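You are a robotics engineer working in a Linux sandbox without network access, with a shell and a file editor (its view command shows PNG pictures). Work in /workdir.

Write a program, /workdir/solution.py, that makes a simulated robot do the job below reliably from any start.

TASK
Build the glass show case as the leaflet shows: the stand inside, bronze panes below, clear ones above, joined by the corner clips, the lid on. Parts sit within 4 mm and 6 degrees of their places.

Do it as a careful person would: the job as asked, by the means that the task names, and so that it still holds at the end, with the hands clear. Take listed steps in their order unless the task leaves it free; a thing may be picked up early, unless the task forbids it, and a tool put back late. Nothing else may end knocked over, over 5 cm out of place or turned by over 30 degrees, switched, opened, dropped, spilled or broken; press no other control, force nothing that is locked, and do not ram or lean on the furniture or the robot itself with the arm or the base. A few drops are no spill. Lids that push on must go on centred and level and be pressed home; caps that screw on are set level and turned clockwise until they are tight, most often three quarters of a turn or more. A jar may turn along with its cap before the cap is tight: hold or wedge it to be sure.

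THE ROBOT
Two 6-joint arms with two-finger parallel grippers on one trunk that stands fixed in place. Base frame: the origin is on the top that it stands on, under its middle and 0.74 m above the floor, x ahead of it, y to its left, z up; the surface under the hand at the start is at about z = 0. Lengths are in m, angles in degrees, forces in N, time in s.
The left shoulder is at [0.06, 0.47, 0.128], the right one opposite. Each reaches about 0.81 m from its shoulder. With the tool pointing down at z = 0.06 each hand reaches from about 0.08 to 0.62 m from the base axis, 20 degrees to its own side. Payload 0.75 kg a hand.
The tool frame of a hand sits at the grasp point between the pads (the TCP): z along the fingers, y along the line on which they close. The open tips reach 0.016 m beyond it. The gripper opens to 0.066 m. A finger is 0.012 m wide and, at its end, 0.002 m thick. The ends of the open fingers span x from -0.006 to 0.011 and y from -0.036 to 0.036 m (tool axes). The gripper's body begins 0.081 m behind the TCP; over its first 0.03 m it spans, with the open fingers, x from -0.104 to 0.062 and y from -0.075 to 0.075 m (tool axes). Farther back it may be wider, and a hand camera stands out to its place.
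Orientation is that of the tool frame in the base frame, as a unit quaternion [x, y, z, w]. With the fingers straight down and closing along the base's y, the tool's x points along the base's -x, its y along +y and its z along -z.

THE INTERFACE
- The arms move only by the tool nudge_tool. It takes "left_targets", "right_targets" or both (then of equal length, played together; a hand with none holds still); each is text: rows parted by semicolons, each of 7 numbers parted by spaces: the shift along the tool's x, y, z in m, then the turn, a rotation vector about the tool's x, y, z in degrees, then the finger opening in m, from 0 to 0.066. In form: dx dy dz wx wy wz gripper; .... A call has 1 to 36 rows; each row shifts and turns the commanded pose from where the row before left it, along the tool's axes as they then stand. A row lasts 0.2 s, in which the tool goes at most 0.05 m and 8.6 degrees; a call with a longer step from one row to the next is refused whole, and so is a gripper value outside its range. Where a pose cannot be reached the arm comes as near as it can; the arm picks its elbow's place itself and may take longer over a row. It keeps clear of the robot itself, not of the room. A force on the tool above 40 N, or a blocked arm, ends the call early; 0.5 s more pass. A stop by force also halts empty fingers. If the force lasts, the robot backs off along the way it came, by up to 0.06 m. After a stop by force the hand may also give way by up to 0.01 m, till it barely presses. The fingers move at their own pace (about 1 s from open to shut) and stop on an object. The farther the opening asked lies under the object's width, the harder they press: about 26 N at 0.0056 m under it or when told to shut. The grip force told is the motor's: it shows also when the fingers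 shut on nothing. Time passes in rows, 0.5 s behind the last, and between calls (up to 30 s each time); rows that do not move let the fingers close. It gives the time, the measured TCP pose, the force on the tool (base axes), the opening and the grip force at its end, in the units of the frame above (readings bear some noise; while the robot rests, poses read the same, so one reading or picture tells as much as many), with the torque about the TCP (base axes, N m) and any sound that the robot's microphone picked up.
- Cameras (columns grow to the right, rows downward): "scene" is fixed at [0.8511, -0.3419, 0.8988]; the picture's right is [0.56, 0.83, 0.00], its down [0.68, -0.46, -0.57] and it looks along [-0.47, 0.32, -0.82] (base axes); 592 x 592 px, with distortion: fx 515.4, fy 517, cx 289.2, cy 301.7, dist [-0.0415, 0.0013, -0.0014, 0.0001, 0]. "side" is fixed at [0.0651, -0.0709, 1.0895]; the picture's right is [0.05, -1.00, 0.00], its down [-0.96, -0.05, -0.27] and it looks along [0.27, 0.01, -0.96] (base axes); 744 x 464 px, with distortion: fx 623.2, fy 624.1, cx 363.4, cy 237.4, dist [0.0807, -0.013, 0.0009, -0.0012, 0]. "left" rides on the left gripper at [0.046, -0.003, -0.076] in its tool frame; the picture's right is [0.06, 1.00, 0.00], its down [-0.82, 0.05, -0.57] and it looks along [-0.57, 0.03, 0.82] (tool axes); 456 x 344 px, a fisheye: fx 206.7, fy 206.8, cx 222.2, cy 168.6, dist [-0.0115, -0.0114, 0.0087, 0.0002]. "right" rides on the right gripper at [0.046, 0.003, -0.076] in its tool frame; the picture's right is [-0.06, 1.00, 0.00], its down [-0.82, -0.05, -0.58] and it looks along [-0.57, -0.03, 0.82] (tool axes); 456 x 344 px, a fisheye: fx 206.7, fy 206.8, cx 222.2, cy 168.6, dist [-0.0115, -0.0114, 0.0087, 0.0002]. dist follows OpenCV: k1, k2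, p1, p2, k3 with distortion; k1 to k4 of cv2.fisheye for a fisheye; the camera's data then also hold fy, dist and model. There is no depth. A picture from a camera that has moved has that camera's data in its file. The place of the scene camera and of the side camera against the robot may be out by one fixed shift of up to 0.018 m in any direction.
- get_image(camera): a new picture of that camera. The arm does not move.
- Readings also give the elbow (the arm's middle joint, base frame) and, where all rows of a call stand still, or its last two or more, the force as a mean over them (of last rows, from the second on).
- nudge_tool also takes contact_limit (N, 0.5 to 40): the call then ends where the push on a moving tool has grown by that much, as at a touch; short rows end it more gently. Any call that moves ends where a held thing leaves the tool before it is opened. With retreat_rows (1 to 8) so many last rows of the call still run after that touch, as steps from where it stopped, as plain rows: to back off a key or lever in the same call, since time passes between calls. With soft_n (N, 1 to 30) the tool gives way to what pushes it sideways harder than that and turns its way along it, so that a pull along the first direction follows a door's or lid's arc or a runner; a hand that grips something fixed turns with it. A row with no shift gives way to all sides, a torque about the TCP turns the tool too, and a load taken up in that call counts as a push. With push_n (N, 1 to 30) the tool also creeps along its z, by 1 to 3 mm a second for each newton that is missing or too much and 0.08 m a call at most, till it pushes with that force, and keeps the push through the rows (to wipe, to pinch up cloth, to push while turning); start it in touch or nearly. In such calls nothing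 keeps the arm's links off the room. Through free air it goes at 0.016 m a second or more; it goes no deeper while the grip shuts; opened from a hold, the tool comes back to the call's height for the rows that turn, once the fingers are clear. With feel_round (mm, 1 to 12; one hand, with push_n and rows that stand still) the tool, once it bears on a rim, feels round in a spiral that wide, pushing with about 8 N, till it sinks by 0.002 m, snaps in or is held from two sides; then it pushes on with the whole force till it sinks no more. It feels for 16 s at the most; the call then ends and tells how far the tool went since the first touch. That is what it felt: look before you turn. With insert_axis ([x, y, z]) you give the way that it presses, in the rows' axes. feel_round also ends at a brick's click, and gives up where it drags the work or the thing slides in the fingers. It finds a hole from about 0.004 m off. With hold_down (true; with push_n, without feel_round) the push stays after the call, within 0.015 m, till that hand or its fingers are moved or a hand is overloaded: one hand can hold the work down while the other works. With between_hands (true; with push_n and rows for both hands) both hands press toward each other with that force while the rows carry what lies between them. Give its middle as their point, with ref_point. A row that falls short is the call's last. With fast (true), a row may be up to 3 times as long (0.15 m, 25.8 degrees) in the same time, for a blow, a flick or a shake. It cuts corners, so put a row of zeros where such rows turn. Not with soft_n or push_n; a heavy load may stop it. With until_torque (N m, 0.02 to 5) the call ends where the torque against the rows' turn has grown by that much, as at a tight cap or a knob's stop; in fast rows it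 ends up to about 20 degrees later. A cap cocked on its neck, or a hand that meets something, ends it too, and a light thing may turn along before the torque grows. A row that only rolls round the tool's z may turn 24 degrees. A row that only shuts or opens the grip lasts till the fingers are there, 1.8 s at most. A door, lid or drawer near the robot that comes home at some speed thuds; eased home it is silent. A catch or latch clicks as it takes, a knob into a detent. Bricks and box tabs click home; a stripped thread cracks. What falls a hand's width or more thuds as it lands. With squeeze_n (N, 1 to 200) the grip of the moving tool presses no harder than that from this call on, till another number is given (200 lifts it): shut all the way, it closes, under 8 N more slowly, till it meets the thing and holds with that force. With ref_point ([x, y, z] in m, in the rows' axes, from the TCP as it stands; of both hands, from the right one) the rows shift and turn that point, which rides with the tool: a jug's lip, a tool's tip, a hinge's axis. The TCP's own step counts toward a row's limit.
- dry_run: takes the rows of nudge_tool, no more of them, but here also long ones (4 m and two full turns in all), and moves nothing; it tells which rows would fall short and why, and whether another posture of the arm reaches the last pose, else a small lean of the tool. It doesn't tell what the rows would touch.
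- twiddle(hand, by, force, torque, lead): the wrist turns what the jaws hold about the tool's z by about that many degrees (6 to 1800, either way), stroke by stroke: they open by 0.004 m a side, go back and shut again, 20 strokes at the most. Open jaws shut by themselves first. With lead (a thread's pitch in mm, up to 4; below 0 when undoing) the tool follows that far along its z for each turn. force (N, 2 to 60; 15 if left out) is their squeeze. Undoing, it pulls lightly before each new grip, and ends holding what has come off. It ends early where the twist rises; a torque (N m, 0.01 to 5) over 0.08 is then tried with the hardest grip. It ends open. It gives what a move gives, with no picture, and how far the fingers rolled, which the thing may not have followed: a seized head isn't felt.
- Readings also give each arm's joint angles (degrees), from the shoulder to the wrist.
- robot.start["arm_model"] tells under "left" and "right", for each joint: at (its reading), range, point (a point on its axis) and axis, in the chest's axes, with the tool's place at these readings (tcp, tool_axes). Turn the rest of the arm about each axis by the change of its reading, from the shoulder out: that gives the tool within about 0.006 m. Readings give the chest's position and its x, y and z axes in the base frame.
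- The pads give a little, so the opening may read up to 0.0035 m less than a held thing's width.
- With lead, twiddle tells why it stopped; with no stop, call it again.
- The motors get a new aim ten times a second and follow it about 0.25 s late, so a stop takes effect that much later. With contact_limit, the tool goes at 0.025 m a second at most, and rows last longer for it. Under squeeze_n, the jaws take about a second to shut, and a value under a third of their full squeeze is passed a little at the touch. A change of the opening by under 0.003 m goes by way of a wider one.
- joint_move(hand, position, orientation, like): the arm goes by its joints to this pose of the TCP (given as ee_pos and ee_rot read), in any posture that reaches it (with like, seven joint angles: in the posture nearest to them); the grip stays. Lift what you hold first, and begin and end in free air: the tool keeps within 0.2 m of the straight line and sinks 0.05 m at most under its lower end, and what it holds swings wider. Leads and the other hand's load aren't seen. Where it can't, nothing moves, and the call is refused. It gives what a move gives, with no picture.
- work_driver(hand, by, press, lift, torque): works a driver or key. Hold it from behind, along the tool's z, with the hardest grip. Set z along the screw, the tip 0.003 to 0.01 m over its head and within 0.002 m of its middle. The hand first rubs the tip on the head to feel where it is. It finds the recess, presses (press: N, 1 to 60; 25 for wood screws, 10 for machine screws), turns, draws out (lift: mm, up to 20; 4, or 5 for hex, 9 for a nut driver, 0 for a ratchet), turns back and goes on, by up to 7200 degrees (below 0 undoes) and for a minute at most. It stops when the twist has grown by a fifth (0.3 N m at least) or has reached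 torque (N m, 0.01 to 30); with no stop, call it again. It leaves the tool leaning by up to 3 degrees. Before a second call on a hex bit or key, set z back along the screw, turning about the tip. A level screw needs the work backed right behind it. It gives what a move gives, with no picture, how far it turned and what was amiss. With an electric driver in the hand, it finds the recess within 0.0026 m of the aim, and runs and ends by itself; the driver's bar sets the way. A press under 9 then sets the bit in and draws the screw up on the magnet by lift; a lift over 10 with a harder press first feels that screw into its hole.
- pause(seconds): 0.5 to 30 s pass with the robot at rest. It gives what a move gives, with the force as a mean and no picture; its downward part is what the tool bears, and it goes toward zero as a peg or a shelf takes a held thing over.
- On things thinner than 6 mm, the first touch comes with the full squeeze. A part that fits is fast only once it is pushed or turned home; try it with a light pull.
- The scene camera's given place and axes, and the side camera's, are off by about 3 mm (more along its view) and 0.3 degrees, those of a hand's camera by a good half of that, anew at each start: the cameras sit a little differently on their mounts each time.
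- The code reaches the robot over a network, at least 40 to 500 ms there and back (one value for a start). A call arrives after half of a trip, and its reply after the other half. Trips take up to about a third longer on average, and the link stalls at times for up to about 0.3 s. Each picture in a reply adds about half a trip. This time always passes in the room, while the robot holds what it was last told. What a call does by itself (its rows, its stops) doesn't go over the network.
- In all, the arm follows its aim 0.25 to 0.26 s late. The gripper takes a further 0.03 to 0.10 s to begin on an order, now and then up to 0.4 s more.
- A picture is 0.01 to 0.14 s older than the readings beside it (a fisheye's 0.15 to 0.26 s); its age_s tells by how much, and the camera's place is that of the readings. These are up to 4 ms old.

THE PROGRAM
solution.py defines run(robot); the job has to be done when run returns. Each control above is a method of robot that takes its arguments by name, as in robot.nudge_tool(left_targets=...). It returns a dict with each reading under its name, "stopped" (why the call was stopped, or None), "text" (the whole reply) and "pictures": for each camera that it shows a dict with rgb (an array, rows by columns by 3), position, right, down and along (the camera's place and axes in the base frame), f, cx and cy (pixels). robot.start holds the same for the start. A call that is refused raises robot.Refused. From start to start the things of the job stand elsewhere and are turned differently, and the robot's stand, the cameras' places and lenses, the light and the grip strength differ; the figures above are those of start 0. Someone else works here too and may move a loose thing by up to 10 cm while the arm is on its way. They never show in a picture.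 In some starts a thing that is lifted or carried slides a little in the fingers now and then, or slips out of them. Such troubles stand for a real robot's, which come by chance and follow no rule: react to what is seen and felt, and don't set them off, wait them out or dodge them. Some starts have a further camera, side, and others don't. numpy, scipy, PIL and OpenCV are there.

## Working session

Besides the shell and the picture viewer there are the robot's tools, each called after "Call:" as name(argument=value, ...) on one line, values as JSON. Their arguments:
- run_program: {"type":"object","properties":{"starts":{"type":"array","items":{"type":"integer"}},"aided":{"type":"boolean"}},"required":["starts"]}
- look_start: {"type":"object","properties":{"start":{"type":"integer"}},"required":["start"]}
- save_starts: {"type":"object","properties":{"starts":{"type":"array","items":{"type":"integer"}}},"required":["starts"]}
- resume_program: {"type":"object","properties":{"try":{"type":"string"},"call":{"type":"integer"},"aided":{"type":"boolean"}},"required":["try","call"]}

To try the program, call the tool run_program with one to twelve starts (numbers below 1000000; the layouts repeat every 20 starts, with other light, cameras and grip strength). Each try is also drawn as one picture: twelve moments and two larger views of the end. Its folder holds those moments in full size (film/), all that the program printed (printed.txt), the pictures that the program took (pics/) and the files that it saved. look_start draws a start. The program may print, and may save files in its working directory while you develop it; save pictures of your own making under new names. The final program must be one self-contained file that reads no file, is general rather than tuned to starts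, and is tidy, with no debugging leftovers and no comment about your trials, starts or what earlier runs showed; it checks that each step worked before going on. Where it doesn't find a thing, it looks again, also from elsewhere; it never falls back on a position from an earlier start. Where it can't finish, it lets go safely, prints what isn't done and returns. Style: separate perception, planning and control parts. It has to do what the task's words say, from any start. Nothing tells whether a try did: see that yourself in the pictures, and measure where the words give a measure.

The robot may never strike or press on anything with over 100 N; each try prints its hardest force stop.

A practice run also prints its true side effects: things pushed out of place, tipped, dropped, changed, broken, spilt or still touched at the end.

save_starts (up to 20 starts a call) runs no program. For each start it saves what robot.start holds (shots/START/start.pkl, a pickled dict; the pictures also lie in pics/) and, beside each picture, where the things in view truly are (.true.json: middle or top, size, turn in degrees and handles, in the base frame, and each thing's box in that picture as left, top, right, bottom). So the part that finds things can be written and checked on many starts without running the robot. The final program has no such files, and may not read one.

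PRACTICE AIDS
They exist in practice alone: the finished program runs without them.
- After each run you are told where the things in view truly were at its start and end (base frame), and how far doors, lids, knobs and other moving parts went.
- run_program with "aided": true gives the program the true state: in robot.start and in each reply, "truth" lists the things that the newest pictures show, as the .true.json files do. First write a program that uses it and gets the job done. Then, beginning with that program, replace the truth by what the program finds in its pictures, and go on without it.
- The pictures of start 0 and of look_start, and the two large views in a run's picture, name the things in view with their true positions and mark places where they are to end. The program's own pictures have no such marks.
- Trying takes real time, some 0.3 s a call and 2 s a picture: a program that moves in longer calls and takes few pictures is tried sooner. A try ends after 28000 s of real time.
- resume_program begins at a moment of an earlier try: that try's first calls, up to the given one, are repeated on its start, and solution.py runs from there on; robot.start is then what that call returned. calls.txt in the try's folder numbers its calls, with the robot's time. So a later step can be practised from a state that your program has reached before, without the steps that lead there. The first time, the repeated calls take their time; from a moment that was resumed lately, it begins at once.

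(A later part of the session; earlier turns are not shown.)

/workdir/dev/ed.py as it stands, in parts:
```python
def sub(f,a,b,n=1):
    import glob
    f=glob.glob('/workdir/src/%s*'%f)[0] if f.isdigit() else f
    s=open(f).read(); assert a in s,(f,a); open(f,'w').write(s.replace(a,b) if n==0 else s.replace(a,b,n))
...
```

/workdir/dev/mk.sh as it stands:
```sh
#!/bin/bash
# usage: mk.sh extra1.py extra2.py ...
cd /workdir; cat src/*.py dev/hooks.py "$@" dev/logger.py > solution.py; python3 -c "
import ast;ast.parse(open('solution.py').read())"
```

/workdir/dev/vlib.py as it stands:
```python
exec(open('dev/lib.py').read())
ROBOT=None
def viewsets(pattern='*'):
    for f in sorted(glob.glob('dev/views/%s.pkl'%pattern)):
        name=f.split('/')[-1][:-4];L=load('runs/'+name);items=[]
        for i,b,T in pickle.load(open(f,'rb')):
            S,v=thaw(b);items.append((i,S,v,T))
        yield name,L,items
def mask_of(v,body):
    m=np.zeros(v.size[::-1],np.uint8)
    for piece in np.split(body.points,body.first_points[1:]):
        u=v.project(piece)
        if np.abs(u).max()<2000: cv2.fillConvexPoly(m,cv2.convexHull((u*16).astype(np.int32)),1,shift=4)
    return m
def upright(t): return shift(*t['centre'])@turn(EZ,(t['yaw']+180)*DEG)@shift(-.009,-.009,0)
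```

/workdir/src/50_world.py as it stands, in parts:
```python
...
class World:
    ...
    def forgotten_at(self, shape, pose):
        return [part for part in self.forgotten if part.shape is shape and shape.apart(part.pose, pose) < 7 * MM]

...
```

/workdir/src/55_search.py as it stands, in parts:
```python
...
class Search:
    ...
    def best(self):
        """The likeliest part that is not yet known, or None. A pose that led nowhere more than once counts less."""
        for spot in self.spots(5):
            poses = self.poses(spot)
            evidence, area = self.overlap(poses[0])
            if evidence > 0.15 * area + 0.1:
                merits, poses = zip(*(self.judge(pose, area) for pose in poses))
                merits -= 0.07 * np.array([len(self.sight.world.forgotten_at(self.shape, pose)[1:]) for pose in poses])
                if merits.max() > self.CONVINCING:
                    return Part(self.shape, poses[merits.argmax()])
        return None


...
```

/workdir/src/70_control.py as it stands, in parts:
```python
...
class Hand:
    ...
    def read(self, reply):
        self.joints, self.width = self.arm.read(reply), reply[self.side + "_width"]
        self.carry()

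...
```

```bash
cd /workdir; cat src/80_job.py; cat dev/hooks.py dev/logger.py
```

```text
class Crew:
    """Takes the two hands through free air, and takes pictures with them."""

    def __init__(self, robot):
        base = locate_robot(robot)
        self.world, self.hands = World(base), []
        self.hands += [Hand(robot, side, base, self.hands) for side in SIDES]
        self.sight = Sight(robot, self.world, self.hands)
        self.viewpoints = collections.deque(maxlen=5)

    def other(self, hand):
        return self.hands[1 - self.hands.index(hand)]

    def obstacles(self, hand):
        return union([self.world.obstacles([hand.part]), self.other(hand).outline()])

    def room(self, hand):
        load = None if hand.part is None else hand.part.shape.body.at(hand.hold)
        return Room(hand, self.obstacles(hand), max(hand.width, hand.opening), load)

    def go(self, hand, choices, insist=True):
        """Takes the arm to the first of some postures to which there is a way."""
        room = self.room(hand)
        for joints in itertools.islice((joints for joints in choices if joints is not None), 6):
            route = room.route(hand.joints, joints)
            if route is not None:
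                return hand.follow(route)
        if insist and self.other(hand).part is None and self.park(self.other(hand)):
            return self.go(hand, choices, False)
        raise Trouble(f"there is no free way for the {hand.side} arm")

    def park(self, hand):
        """Takes an arm out of the way; tells whether it had to move."""
        parked = np.radians([-5 if hand.side == "left" else 5, -35, 125, 0, 80, 0])
        moving = travel(hand.joints, parked) > 0.02
        if moving:
            self.go(hand, [parked], False)
        return moving

    def make_way(self, hand, tools):
        """Parks the other arm unless it is well clear of this one at all these tool poses."""
        other = self.other(hand)
        postures = [joints for joints in map(hand.model.solve, tools) if joints is not None]
        if any(hand.outline(joints).gaps(other.outline()).min() < 35 * MM for joints in postures):
            self.park(other)

    def rise_clear(self, hand):
        """Lifts a hand straight up, as little as will free it."""
        room, tool = self.room(hand), hand.tool()
        rises = [(height, hand.model.solve(raised(tool, height))) for height in np.arange(0, 0.1, 0.015)]
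        costs = [(np.maximum(8 * MM - room.gaps(joints), 0).sum() + 0.05 * height, height) for height, joints in rises if joints is not None]
        if costs and min(costs)[1] > 0:
            hand.glide([raised(tool, min(costs)[1])])

    def inspect(self, spots, distances=(0.22, 0.28), elevations=(50, 66, 84)):
        """Pictures of some spots on one side of the case, each from another direction."""
        hand, views = self.hands[int(spots[0][1] < 0)], []
        hand.opening = WIDE_OPEN
        for x, y in spots:
            target = np.array([x, y, 0.03])
            ways = [(effort + sameness(target, hand.model.camera(joints), self.viewpoints), joints)
                    for effort, joints in vantages(hand, self.room(hand), target, distances, elevations, 12)]
            if ways:
                self.go(hand, [joints for _, joints in cheapest_first(ways)])
                views.append(self.sight.look(hand))
                self.viewpoints.append(views[-1].pose)
        return views

    def explore(self):
        """Calibrates both arms over the bench, and finds the loose parts at the board's two ends."""
        for hand in self.hands:
            hand.synchronise()
            self.sight.look(hand)
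        views = []
        for hand, side in zip(self.hands, (1, -1)):
            self.park(self.other(hand))
            views += self.inspect([(0.02, 0.14 * side)])
            views += self.inspect([(x, 0.36 * side) for x in (0.13, 0, 0.06)])
        find_missing(self.sight, views)

    def search(self):
        """Looks for the missing parts: closely where they were last seen, and then all over the table."""
        missed = [part.pose[:2, 3] for part in self.world.forgotten[::-1] if self.world.lacks(part.shape)][:1]
        near = missed[0] if missed else (0, 0.36)
        spots = sorted(corners((-0.16, 0.04, 0.24), (-0.46, -0.28, -0.09, 0.09, 0.28, 0.46)), key=lambda spot: np.linalg.norm(spot - near))
        rounds = [([spot] * 4, (0.18, 0.22, 0.28), (40, 54, 70)) for spot in missed] + [([spot] * 3,) for spot in spots]
        for arguments in rounds[:None if any(shape.rests for shape in self.world.lacking()) else 5]:
            with contextlib.suppress(Trouble):
                find_missing(self.sight, self.inspect(*arguments))
            if not self.world.lacking():
                return
        raise Hopeless(f"a {self.world.lacking()[0].name} cannot be found")


# ======================================================================================
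# The job
# ======================================================================================

class Builder(Crew):
    """Does the leaflet's steps, checks each, and goes on after those that fail."""

    HOVER = 7 * MM
    PATIENCE = 24

    def fetch(self, part, hand, grip):
        """Picks a part up, after a last look at it from just above."""
        hand.opening = opening_for(part.shape, grip)
        rise = headroom(part.top(), part.pose @ grip.tool, hand.opening)
        self.make_way(hand, [raised(part.pose @ grip.tool, height) for height in (0, 0.06)])
        self.go(hand, [posture(hand, raised(part.pose @ grip.tool, rise))])
        pose = confirm(self.sight, self.sight.look(hand), part)
        if pose is None:
            self.world.forget(part)
            raise Trouble(f"the {part.shape.name} is not where it was")
        part.pose, tool = pose, pose @ grip.tool
        self.world.untouched.discard(part)
        try:
            hand.reach([raised(tool, rise - 8 * MM), tool], 2 * MM)
            hand.close_on(part, grip)
        except Trouble:
            for each in [part] + self.world.lying_near(part):
                self.world.forget(each)
            raise
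        self.lift(hand)

    def lift(self, hand):
        """Lifts what was just gripped; if it then does not lie well in the fingers, it is put back."""
        part, tool, pose = hand.part, hand.tool(), hand.part.pose
        hand.reach([raised(tool, LIFT)], 6 * MM, 7 * MM)
        found = self.measure_held(hand, [self.sight.look(hand)], {})[part]
        askew = found.support < 0.28 or hand.off_centre() > part.shape.off_centre
        if askew and part.shape.rests and len(part.failures) < 2:
            hand.glide([raised(tool, 2 * MM)])
            part.pose = pose
            self.let_go(hand)
            self.world.forget(part)
            raise Trouble(f"the {part.shape.name} lay badly in the fingers")

    def pass_over(self, part, passing, taker, grip):
        """Hands a part from one hand to the other in mid-air."""
        giver = passing.giver
        self.make_way(giver, [passing.pose @ inverse(giver.hold)])
        self.go(giver, [posture(giver, passing.pose @ inverse(giver.hold))])
        self.measure_held(giver, [self.sight.look(giver)], {})
        taker.opening = opening_for(part.shape, grip)
        self.go(taker, [posture(taker, part.pose @ grip.tool @ shift(0, 0, -STAND_OFF))])
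        view = self.sight.look(taker)
        spread = spread_about(part.pose, part.pose @ grip.tool, mm_deg(2.5, 2.5, 2.5, 1.2, 1.2, 1.2))
        found = self.sight.measure([view], {part: (part.pose, spread)}, 16)[part]
        if found.support < 0.15:
            raise Trouble(f"the {taker.side} hand does not see the {part.shape.name} that it is to take")
        error = found.pose @ inverse(part.pose)
        try:
            taker.reach([found.pose @ grip.tool @ shift(0, 0, -back) for back in (STAND_OFF - 10 * MM, 0)], 2 * MM)
            taker.close_on(part, grip, error)
        finally:
            free = giver if part.holder is taker else taker
            free.release(part.shape.play + 6 * MM)
            free.glide([free.tool() @ shift(0, 0, -STAND_OFF)], 6 * MM)

    def guesses(self, hand, place):
        """Where the parts that will bear the held one are taken to be, and how surely."""
        return {part: (part.place, np.diag(part.shape.slack)) for part, _ in self.world.bearers(hand.part.shape, place)}

    def measure_held(self, hand, views, others):
        """Measures how the part lies in the hand, whose own picture comes first, and some other parts along with it."""
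        part = hand.part
        findings = measure_in_hand(self.sight, views, hand, others)
        for each, found in findings.items():
            each.pose = found.pose
        hand.hold = inverse(hand.tool()) @ part.pose
        return findings

    def watch(self, hand, pose, unlike=()):
        """Brings the other hand's camera to where it best sees the held part come to a pose; gives its pose."""
        watcher, part, camera = self.other(hand), hand.part, hand.model.camera(hand.joints)
        opaque = [part.solid()] if part.shape.opaque else []
        hiders = union([self.world.hiders([part]), fingers(round(hand.width / MM)).at(hand.tool())] + opaque)
        guesses = {part: (part.pose, hand.spread_of_part()), **self.guesses(hand, pose)}
        doubts = [(each.shape, at, np.linalg.inv(spread @ spread.T) + 0.3 * hand.lens.information(camera, each.shape, at, hiders))
                  for each, (at, spread) in guesses.items()]
        low = hand.model.solve(pose @ inverse(hand.hold))
        room = Room(watcher, union([self.obstacles(watcher), hand.outline(low)]), WIDE_OPEN)
        watcher.opening = WIDE_OPEN
        mouth = apply(raised(pose, part.shape.depth), part.shape.keys)
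        self.go(watcher, watching(watcher, room, union([hiders, hand.outline()]), mouth, doubts, unlike))
        return watcher.model.camera(watcher.joints)

    def survey(self, hand, place):
        """Measures the held part and its bearers with both hands' cameras; gives the pose in which it will sit."""
        views = [self.sight.look(each) for each in (hand, self.other(hand))]
        self.measure_held(hand, views, self.guesses(hand, place))
        return self.world.seat_for(hand.part.shape, place)

    def line_up(self, hand, place, entry):
        """Brings the held part over its opening, ready for the stroke; gives its seat as last seen."""
        seat = self.survey(hand, place)
        for _ in range(3):
            tool, keys = seat @ entry.touch @ inverse(hand.hold), apply(hand.hold, hand.part.shape.keys)
            far = np.abs(hand.misses(raised(tool, self.HOVER), keys)).max() > 3 * MM
            if far:
                hand.glide([raised(tool, self.HOVER)], free=True)
            hand.line_up(tool, keys, 0.6 * MM)
            if not far:
                break
            seat = self.survey(hand, place)
        return seat

    def enter(self, hand, place, seat, entry):
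        """Takes the held part into its opening and presses it home; tells whether it sits."""
        part, shape = hand.part, hand.part.shape
        middle = shape.keys.mean(0)
        hand.stroke(apply(seat @ entry.touch, middle)[2] - entry.dip, apply(hand.hold, middle))
        if entry.path:
            hand.glide([seat @ pose @ inverse(hand.hold) for pose in entry.path], 3 * MM)
        if part.height_over(seat) > shape.depth - 4 * MM:
            return False
        for press in (2.5 * MM, 5 * MM):
            hand.glide([raised(seat, -press) @ inverse(hand.hold)], 3 * MM)
            seat = self.survey(hand, place)
            if not 2 * MM < part.height_over(seat) < shape.depth - 5 * MM:
                break
        return part.height_over(seat) < 2 * MM

    def true_up(self, hand, place):
        """Brings a seated part, and with it those that bear it, upright and over its place."""
        part, push = hand.part, np.zeros(6)
        for _ in range(3):
            if part.sideways_of(place) < part.shape.leeway:
                break
            push = 0.5 * (push + offset(part.pose, place) * (1, 1, 0, 0, 0, 1))
            hand.glide([nudged(raised(place, -1.5 * MM), push) @ inverse(hand.hold)], 2 * MM)
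            self.survey(hand, place)

    def approach(self, hand, place):
        """Carries the held part to just over its opening, and makes sure on the way that it has not slid much."""
        part, hold = hand.part, hand.hold
        hover = raised(place @ part.shape.entry(0).touch, self.HOVER + 2 * MM)
        self.make_way(hand, [raised(hover @ inverse(hold), height) for height in (-0.02, 0.04)])
        self.go(hand, [posture(hand, raised(hover @ inverse(hold), height)) for height in (20 * MM, 12 * MM)])
        self.measure_held(hand, [self.sight.look(hand)], {})
        part.tired = not hand.feels(hand.grip)
        if part.tired or np.linalg.norm(offset(hold, hand.hold)[3:]) > 9 * DEG:
            raise Trouble(f"the {part.shape.name} has slid in the fingers")
        hand.glide([hover @ inverse(hand.hold)], 6 * MM, True)

    def insert(self, hand, place):
        """Puts the held part into a place, trying in several ways and watching from more than one side."""
        shape, cameras = hand.part.shape, []
        self.approach(hand, place)
        for attempt in range(6):
            if attempt % 2 == 0:
                cameras.append(self.watch(hand, place, cameras))
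            entry = shape.entry(attempt)
            seat = self.line_up(hand, place, entry)
            if self.enter(hand, place, seat, entry):
                return self.true_up(hand, place)
            clear = raised(seat, shape.depth + self.HOVER) @ inverse(hand.hold)
            hand.glide([raised(hand.tool(), clear[2, 3] - hand.tool()[2, 3] + 4 * MM),
                        raised(seat @ shape.entry(attempt + 1).touch, self.HOVER) @ inverse(hand.hold)], free=True)
        hand.part.tired = True
        raise Trouble(f"the {shape.name} would not go in")

    def set_down(self, hand, pose):
        """Lowers the held part until it bears on the board or the table."""
        self.go(hand, [posture(hand, raised(pose @ inverse(hand.hold), LIFT))])
        self.measure_held(hand, [self.sight.look(hand)], {})
        hand.reach([raised(pose @ inverse(hand.hold), 6 * MM)], 2 * MM)
        hand.glide([raised(pose @ inverse(hand.hold), -2 * MM)], 3 * MM)
        hand.part.pose = shift(*(hand.part.pose - pose)[:2, 3], 0) @ pose

    def let_go(self, hand):
        part = hand.part
        hand.release(part.shape.play)
        hand.reach([raised(hand.tool(), headroom(part.top(), hand.tool(), hand.opening))], 6 * MM, 7 * MM)

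    def check(self, part):
        """Looks with both hands at a part that was just built in; if it does not sit, it is to be taken again."""
        views = [self.sight.look(hand) for hand in self.hands]
        found = self.sight.measure(views, {part: (part.pose, np.diag(2 * part.shape.slack))})[part]
        part.pose = found.pose
        if found.support < 0.15:
            self.world.forget(part)
            raise Trouble(f"the {part.shape.name} has left its place")
        if part.height_over(part.place) > 4 * MM and len(part.failures) < 3:
            part.place = None
            raise Trouble(f"the {part.shape.name} does not sit")

    def deliver(self, part, transfer):
        hand = transfer.hand
        if transfer.final or not part.shape.rests:
            self.insert(hand, transfer.goal)
            part.place, part.racked = (transfer.goal, False) if transfer.final else (None, True)
        else:
            self.set_down(hand, transfer.goal)
        self.let_go(hand)
        if transfer.final:
            self.check(part)

    def advance(self, shape):
        """Moves one part: one of the shape that comes next, or one that is still held and has to be put away."""
        held = [hand.part for hand in self.hands if hand.part is not None]
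        if held and (held[0].tired or held[0].shape is not shape or self.world.lacking()):
            part, transfer = held[0], Planner(self.world, self.hands, held[0]).put_away()
            if transfer.hand is None:
                raise Trouble(f"there is no place to put the {part.shape.name} down")
            part.tired = False
            return self.deliver(part, transfer)
        if self.world.lacking():
            return self.search()
        part, transfer = choose(self.world, self.hands, held or self.world.spare(shape))
        if transfer.hand is None:
            if held:
                part.tired = True
            else:
                self.world.forget(part)
            raise Trouble(f"there is no way to move the {shape.name}")
        try:
            if not held:
                self.fetch(part, *(transfer.passing[:2] if transfer.passing else transfer[1:3]))
            if transfer.passing:
                self.pass_over(part, transfer.passing, transfer.hand, transfer.grip)
            self.deliver(part, transfer)
        except Trouble:
            part.failures.append(transfer)
            raise

    def recover(self):
        """Notes what the hands no longer hold, and lifts them clear."""
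        for hand in self.hands:
            if hand.has_lost_part():
                self.world.forget(hand.part)
                hand.release(0.02)
            self.rise_clear(hand)

    def build(self):
        self.explore()
        for _ in range(self.PATIENCE):
            try:
                self.recover()
                while (shape := self.world.next_shape()) is not None:
                    self.advance(shape)
                return
            except Trouble as trouble:
                print(f"Setback: {trouble}.")
        raise Hopeless("too many steps have failed")

    def finish(self):
        """Puts down whatever is still held, and takes both hands away from the work."""
        with contextlib.suppress(Trouble):
            self.recover()
        for hand in self.hands:
            if hand.part is not None:
                with contextlib.suppress(Trouble):
                    hand.part.tired = True
                    self.advance(hand.part.shape)
        for hand in self.hands:
            with contextlib.suppress(Trouble):
                self.park(hand)


def run(robot):
    builder = None
    try:
        builder = Builder(robot)
        builder.build()
    except (Trouble, Hopeless) as reason:
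        print(f"Giving up: {reason}.")
    if builder is not None:
        builder.finish()
    left = [(shape, builder.world.open_places(shape) if builder else shape.places) for shape in BUILD_ORDER]
    left = [f"{len(places)} x {shape.name}" for shape, places in left if places]
    print("Not built in: " + ", ".join(left) + "." if left else "The show case is built.")
import pickle, io, time, traceback, sys, base64, zlib
np.set_printoptions(precision=2, suppress=True, linewidth=200)
U6 = mm_deg(1, 1, 1, 1, 1, 1)
class _P(pickle.Pickler):
    def persistent_id(s, o):
        if isinstance(o, type) and globals().get(o.__name__) is o: return ('g', o.__name__)
        if isinstance(o, Shape): return ('g', [k for k in ('STAND', 'BRONZE', 'CLIP', 'CLEAR', 'LID') if globals()[k] is o][0])
        if o is globals().get('ROBOT', 0): return ('g', 'ROBOT')
        if isinstance(o, np.ndarray) and o.ndim == 3 and o.size > 100000: return ('none',)
class _U(pickle.Unpickler):
    def persistent_load(s, p): return globals()[p[1]] if p[0] == 'g' else None
def freeze(o):
    f = io.BytesIO(); _P(f, 4).dump(o); return zlib.compress(f.getvalue(), 1)
def thaw(b): return _U(io.BytesIO(zlib.decompress(b))).load()
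def wrap(cls, name, before=None, after=None):
    old = getattr(cls, name)
    def new(s, *a, **k):
        if before: before(s, *a)
        r = old(s, *a, **k)
        if after: after(s, r, *a)
        return r
    setattr(cls, name, new)
def _pack(r):
    r = dict(r)
    if r.get('pictures'):
        r['pictures'] = {c: dict(p, rgb=cv2.imencode('.png', np.asarray(p['rgb']))[1]) for c, p in r['pictures'].items()}
    return r
class Logged:
    def __init__(s, robot):
        s._r = robot; s.start = robot.start; s.Refused = robot.Refused; s.log = [('start', {}, _pack(robot.start), 0)]; s.truth = robot.start.get('truth') or []
        s.snaps = []; s.lines = []; s.t0 = time.time()
    def __getattr__(s, name):
        def call(**kw):
            t = time.time(); r = getattr(s._r, name)(**kw); s.log.append((name, kw, _pack(r), time.time() - t))
            if r.get('truth'): s.truth = r['truth']
            return r
        return call
    def save(s):
        pickle.dump(s.log, open('log.pkl', 'wb')); pickle.dump(s.snaps, open('snaps.pkl', 'wb')); open('trace.txt', 'w').write('\n'.join(s.lines) + '\n')
def say(*a, loud=False):
    line = '%d ' % (len(ROBOT.log) - 1) + ' '.join(str(x) for x in a); ROBOT.lines.append(line)
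    if loud: print(line)
def snap(tag, *o): ROBOT.snaps.append((tag, len(ROBOT.log) - 1, freeze(o)))
def r1(v): return ' '.join('%.1f' % x for x in np.ravel(v))
def _looked(s, v, hand):
    v.index = len(ROBOT.log) - 1
    if not v.located: say('  unlocated', hand.side)
def _measured(s, r, views, guesses, *a):
    for p, f in r.items():
        ref = guesses[p][0]
        say('   meas', p.shape.name, 'sup %.2f n %d' % (f.support, f.count), 'd', r1(motion_of(inverse(ref) @ f.pose) / U6))
def _surveyed(s, seat, hand, place):
    p = hand.part
    say('  survey keys', ' | '.join(r1(k) for k in (apply(inverse(seat) @ p.pose, p.shape.keys) - p.shape.keys) / MM), 'rot', r1(motion_of(inverse(seat) @ p.pose)[3:] / DEG), 'seat', r1(offset(place, seat) / U6), 'w %.1f' % (hand.width / MM))
def _fetch(s, part, hand, grip):
    tool = part.pose @ grip.tool
    say('FETCH', part.shape.name, hand.side, 'from', r1(part.pose[:3, 3] / MM), 'rest', part.rest() if part.shape.rests else '-', 'lean %.0f' % np.degrees(np.arccos(-tool[2, 2].clip(-1, 1))), 't %.0f' % (time.time() - ROBOT.t0))
def _deliver(s, part, t):
    say('DELIVER', t.hand.side, 'to', r1(t.goal[:3, 3] / MM), 'final' if t.final else 'regrip', 'cost %.1f' % t.cost, 'lean %.0f' % np.degrees(np.arccos(-(t.goal @ t.grip.tool)[2, 2].clip(-1, 1))))
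def _held(s, r, hand, *a):
    say('   hold', r1(motion_of(shift(*-PAD) @ hand.hold @ hand.grip.tool @ shift(*PAD)) / U6))
wrap(Builder, 'deliver', _deliver)
wrap(Builder, 'measure_held', None, _held)
wrap(Search, 'judge', None, lambda s, r, *a: say('   judged', s.shape.name, '%.2f' % r[0], r1(r[1][:3, 3] / MM)))
wrap(Builder, 'check', None, lambda s, r, p: say('CHECKED', p.shape.name, r1(offset(p.place, p.pose) / U6)))
wrap(Builder, 'explore', None, lambda s, r: say('EXPLORED', ' | '.join(p.shape.name + ' ' + r1(p.pose[:3, 3] / MM) for p in s.world.parts[8:])))
wrap(Sight, 'look', lambda s, *a: snap('look', s, *a), _looked)
wrap(Sight, 'measure', lambda s, *a: snap('measure', s, *a), _measured)
wrap(Builder, 'survey', None, _surveyed)
wrap(Builder, 'fetch', _fetch)
for _n in ('advance', 'insert', 'let_go', 'pass_over', 'true_up', 'recover', 'search', 'finish'): wrap(Builder, _n, (lambda n: lambda s, *a: (snap(n, s, *a), say(n) if n != 'advance' else 0))(_n))
def _lined(s, r, tool, pts, tol):
    g = s.nearest(tool, pts); st = np.where(np.arange(6) == 1, g, s.joints)
    say('   lined', ' | '.join(r1(m) for m in s.misses(tool, pts, st)[:2] / MM), 'rot', r1(offset(s.model.tool(st), tool)[3:] / DEG))
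wrap(Hand, 'line_up', None, _lined)
wrap(Hand, 'play', None, lambda s, r, path, free: say('   moved', s.side[0], len(path), 'off', r1(offset(s.model.tool(path[-1]), s.tool()) / U6), '' if free else 'contact'))
wrap(Hand, 'stroke', None, lambda s, r, h, p: say('   stroked, above aim by %.1f' % ((apply(s.tool(), p)[2] - h) / MM), 'at', r1(apply(s.tool(), p) / MM)))
wrap(Builder, 'enter', lambda s, *a: snap('enter', s, *a), lambda s, r, *a: say('  ENTERED' if r else '  FAILED'))
wrap(Builder, 'watch', None, lambda s, r, h, pose, *a: say('  watcher at', r1((s.other(h).model.camera(s.other(h).joints)[:3, 3] - pose[:3, 3]) / MM)))
_ti = Trouble.__init__
def _tinit(s, *a):
    _ti(s, *a)
    if 'ROBOT' in globals(): say('TROUBLE', *a)
Trouble.__init__ = _tinit
_run = run
def run(robot):
    global ROBOT
    ROBOT = r = Logged(robot); t = time.time()
    try: _run(r)
    except Exception: traceback.print_exc(file=sys.stdout, limit=-4)
    finally:
        r.save(); print('calls', len(r.log) - 1, 'real %.0f in calls %.0f' % (time.time() - t, sum(l[3] for l in r.log)))
```

```bash
cd /workdir; cat dev/ed.py; cat dev/lib.py | head -60; sed -i 's/^ROBOT=None$/ROBOT=None\nWorld.forgotten=[]; World.untouched=set(); Part.found_again=False/' dev/vlib.py
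python3 - <<'E'
exec(open('dev/ed.py').read())
sub('55',"merits -= 0.07 * np.array([len(self.sight.world.forgotten_at(self.shape, pose)[1:]) for pose in poses])",
"merits = np.array(merits) - [0.07 * len(self.sight.world.forgotten_at(self.shape, pose)[1:]) for pose in poses]")
E
dev/mk.sh
(OMP_NUM_THREADS=1 python3 dev/det2.py '018_start30[0-4]' > /tmp/d1.txt 2>&1 &) ; OMP_NUM_THREADS=1 timeout 550 python3 dev/det2.py '018_start3[01][5689]' > /tmp/d2.txt 2>&1; sleep 20; cat /tmp/d1.txt /tmp/d2.txt
```

```text
def sub(f,a,b,n=1):
    import glob
    f=glob.glob('/workdir/src/%s*'%f)[0] if f.isdigit() else f
    s=open(f).read(); assert a in s,(f,a); open(f,'w').write(s.replace(a,b) if n==0 else s.replace(a,b,n))
def between(f,a,b,new):
    import glob
    f=glob.glob('/workdir/src/%s*'%f)[0] if f.isdigit() else f
    s=open(f).read();i=s.index(a);j=len(s) if b is None else s.index(b,i);open(f,'w').write(s[:i]+new+s[j:])
import os; os.environ["OMP_NUM_THREADS"]="1"; os.environ["OPENBLAS_NUM_THREADS"]="1"
import glob,pickle,time,sys
for f in sorted(glob.glob('/workdir/src/*.py')): exec(compile(open(f).read(),f,'exec'))
exec(open('/workdir/dev/hooks.py').read())
def save(name,imgs,cols=2):
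    h=max(i.shape[0] for i in imgs);w=max(i.shape[1] for i in imgs);rows=(len(imgs)+cols-1)//cols
    W=np.zeros((rows*h,cols*w,3),np.uint8)
    for k,i in enumerate(imgs): W[k//cols*h:k//cols*h+i.shape[0],k%cols*w:k%cols*w+i.shape[1]]=i
    cv2.imwrite(name,W[...,::-1])
def show(view,fit=None,scale=2,gamma=.7,crop=None,pts=None):
    img=cv2.resize((255*(view.rgb.clip(0,255)/255)**gamma).astype(np.uint8),None,fx=scale,fy=scale,interpolation=cv2.INTER_CUBIC)
    def dot(u,col):
        u=(u+.5)*scale-.5
        if np.abs(u).max()<5000: cv2.circle(img,(int(u[0]*16),int(u[1]*16)),14 if scale>1.5 else 9,col,-1,cv2.LINE_AA,4)
    if fit is not None:
        k=0
        for p in fit.probes:
            n=len(p.points)
            if p.view is view:
                mv=(fit.offsets-fit.misses)[k:k+n,0]; hit=(fit.strengths*np.exp(-.5*(fit.misses/.9)**2))[k:k+n].max(1,initial=0)
                for u,h in zip(p.pixels+mv[:,None]*p.normals,hit): dot(u,(0,80,255) if h>.4 else (255,0,0))
            k+=n
    if pts is not None:
        for u in view.project(pts): dot(u,(255,0,255))
    if crop is not None:
        x0,y0,x1,y1=[int(c*scale) for c in crop]; img=img[max(y0,0):y1,max(x0,0):x1]
    return img
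def tool_of(r,h): return frame(Rotation.from_quat(r[h+'_ee_rot']).as_matrix(),r[h+'_ee_pos'])

def load(run):
    run=rundir(run)
    L=pickle.load(open(run+'/log.pkl','rb'))
    for n,k,r,t in L:
        for p in (r.get('pictures') or {}).values(): p['rgb']=cv2.imdecode(p['rgb'],-1)
    return L
def rectify(v,T,us,vs,step,grid,gamma=.5):
    a,b=np.meshgrid(np.arange(*us,step),np.arange(*vs,step));u=v.project(apply(T,np.stack([a,b,a*0],-1)*MM))
    im=(255*(v.colours(u,v.rgb).clip(0,255)/255)**gamma*v.inside(u,0)[...,None]).astype(np.uint8)
    for g in range(-2000,2000,grid):
        if us[0]<=g<us[1]: c=int((g-us[0])/step);im[::4,c]=(255,0,0);cv2.putText(im,str(g),(c+1,10),0,.35,(255,0,0))
        if vs[0]<=g<vs[1]: c=int((g-vs[0])/step);im[c,::4]=(255,0,0);cv2.putText(im,str(g),(0,c-1),0,.35,(255,0,0))
    return im

import json
def rundir(run):
    if isinstance(run,str) and ':' in run: return '/workdir/runs/%03d_start%s'%(int(run.split(':')[0]),run.split(':')[1])
    return sorted(glob.glob('/workdir/runs/%03d_*'%run))[0] if not isinstance(run,str) else run
def snaps(run): return pickle.load(open(rundir(run)+'/snaps.pkl','rb'))
class Replay:
    def __init__(s,L,i=0): s.L,s.i,s.start=L,i,L[0][2]
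    def get_image(s,camera):
        s.i+=1;assert s.L[s.i][0]=='get_image',s.L[s.i][0];return s.L[s.i][2]
def refill(v,L):
    c=L[v.index][1]['camera'];w=View(L[v.index][2]['pictures'][c],v.gains if hasattr(v,'gains') else white_balance(start_of(3)['pictures'][c]));v.rgb,v.smooth=w.rgb,w.smooth;return v
FITS=[]
wrap(Fit,'__init__',None,lambda s,*a:(FITS.append(s),FITS.__delitem__(slice(0,-20))))
def start_of(n): return pickle.load(open(f'/workdir/shots/{n}/start.pkl','rb'))
def truth_of(n): return [t for f in glob.glob(f'/workdir/shots/{n}/pics/*.true.json') for t in json.load(open(f))['things']]
300 4 l ok 0.66/0.66 | s ok 0.54/0.27 | c ok 0.69/0.44 | c ok 0.67/0.44 | c ok 0.69/0.51 | c ok 0.73/0.52 23s
300 42 s ok 0.56/0.31 | c ok 0.69/0.45 | c ok 0.71/0.47 | c ok 0.74/0.51 | c ok 0.55/0.46 9s
300 52 s ok 0.49/0.22 | c ok 0.62/0.57 | c ok 0.59/0.53 | c ok 0.54/0.45 | (clip rej 0.41) 16s
300 62 s ok 0.57/0.31 | c ok 0.68/0.46 | c ok 0.72/0.46 | c ok 0.74/0.51 | c ok 0.54/0.43 11s
301 7 l ok 0.71/0.71 | s ok 0.49/0.26 | c ok 0.50/0.49 | c ok 0.64/0.44 | c ok 0.59/0.46 | c ok 0.55/0.38 23s
301 238 c ok 0.46/0.44 4s
301 255 c ok 0.83/0.50 6s
302 7 l ok 0.77 | s ok 0.59/0.23 | c ok 0.76/0.42 | c ok 0.70/0.57 | c ok 0.66/0.50 | c ok 0.65/0.57 28s
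303 4 l ok 0.61/0.61 | s ok 0.66/0.31 | c ok 0.70/0.49 | c ok 0.66/0.48 | c ok 0.74/0.60 | c ok 0.64/0.48 26s
304 7 l ok 0.72/0.71 | s ok 0.75/0.35 | c ok 0.65/0.47 | c ok 0.75/0.49 | c ok 0.53/0.36 | c ok 0.52/0.37 35s
304 24 (stand rej 0.29) | (clip rej 0.36) 6s
304 192 c ok 0.73/0.59 | c ok 0.67/0.41 | c ok 0.58/0.37 | c ok 0.51/0.32 7s
304 238 c ok 0.69/0.41 | c ok 0.57/0.38 | (clip rej 0.42) 13s
{'ok': 52}
305 4 l ok 0.62/0.62 | s ok 0.74/0.38 | c ok 0.73/0.41 | c ok 0.57/0.39 | c ok 0.51/0.37 | c ok 0.62/0.45 31s
305 24 c ok 0.65/0.49 | c ok 0.45/0.38 | c WRONG(22mm r1) 0.49/0.45 | (clip rej 0.36) 29s
305 445 c ok 0.61/0.48 4s
306 7 l ok 0.65/0.65 | s ok 0.52/0.28 | c ok 0.71/0.45 | c ok 0.71/0.51 | c ok 0.71/0.50 | c ok 0.68/0.58 31s
306 24 (lid rej 0.22) | (stand rej 0.37) | c ok 0.60/0.49 | c WRONG(3mm r1) 0.59/0.53 | (clip rej 0.28) 16s
306 45 s ok 0.54/0.28 | c ok 0.70/0.49 | c ok 0.73/0.51 | c ok 0.69/0.40 | c ok 0.59/0.35 14s
306 332 c ok 0.61/0.36 | c ok 0.71/0.52 | c ok 0.52/0.49 11s
308 4 l ok 0.67/0.67 | s ok 0.60/0.26 | c ok 0.71/0.47 | c ok 0.62/0.45 | c ok 0.52/0.32 | c ok 0.61/0.43 36s
308 167 c ok 0.43/0.29 | c ok 0.58/0.42 | (clip rej 0.38) 12s
308 389 c ok 0.68/0.34 | c ok 0.51/0.33 8s
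308 432 (clip rej 0.29) | MISSED corner clip [-91. 160.  29.] seen 3 9s
309 7 l ok 0.63 | s ok 0.65/0.25 | c ok 0.73/0.50 | c ok 0.72/0.48 | c ok 0.74/0.50 | c ok 0.64/0.31 29s
319 4 l ok 0.69/0.69 | c ok 0.67/0.46 | c ok 0.81/0.58 | c ok 0.69/0.47 | c ok 0.64/0.39 | MISSED display stand [215. 398.  34.] seen 2 20s
319 24 (lid rej 0.27) | s ok 0.63/0.37 | c ok 0.57/0.50 | c WRONG(11mm r2) 0.59/0.58 | (clip rej 0.41) 12s
319 35 s ok 0.68/0.27 | c ok 0.80/0.66 | c ok 0.56/0.42 | c ok 0.45/0.41 | (clip rej 0.41) 10s
319 302 c ok 0.78/0.58 | c ok 0.63/0.40 5s
{'ok': 53, 'WRONG': 3, 'miss': 2}
```

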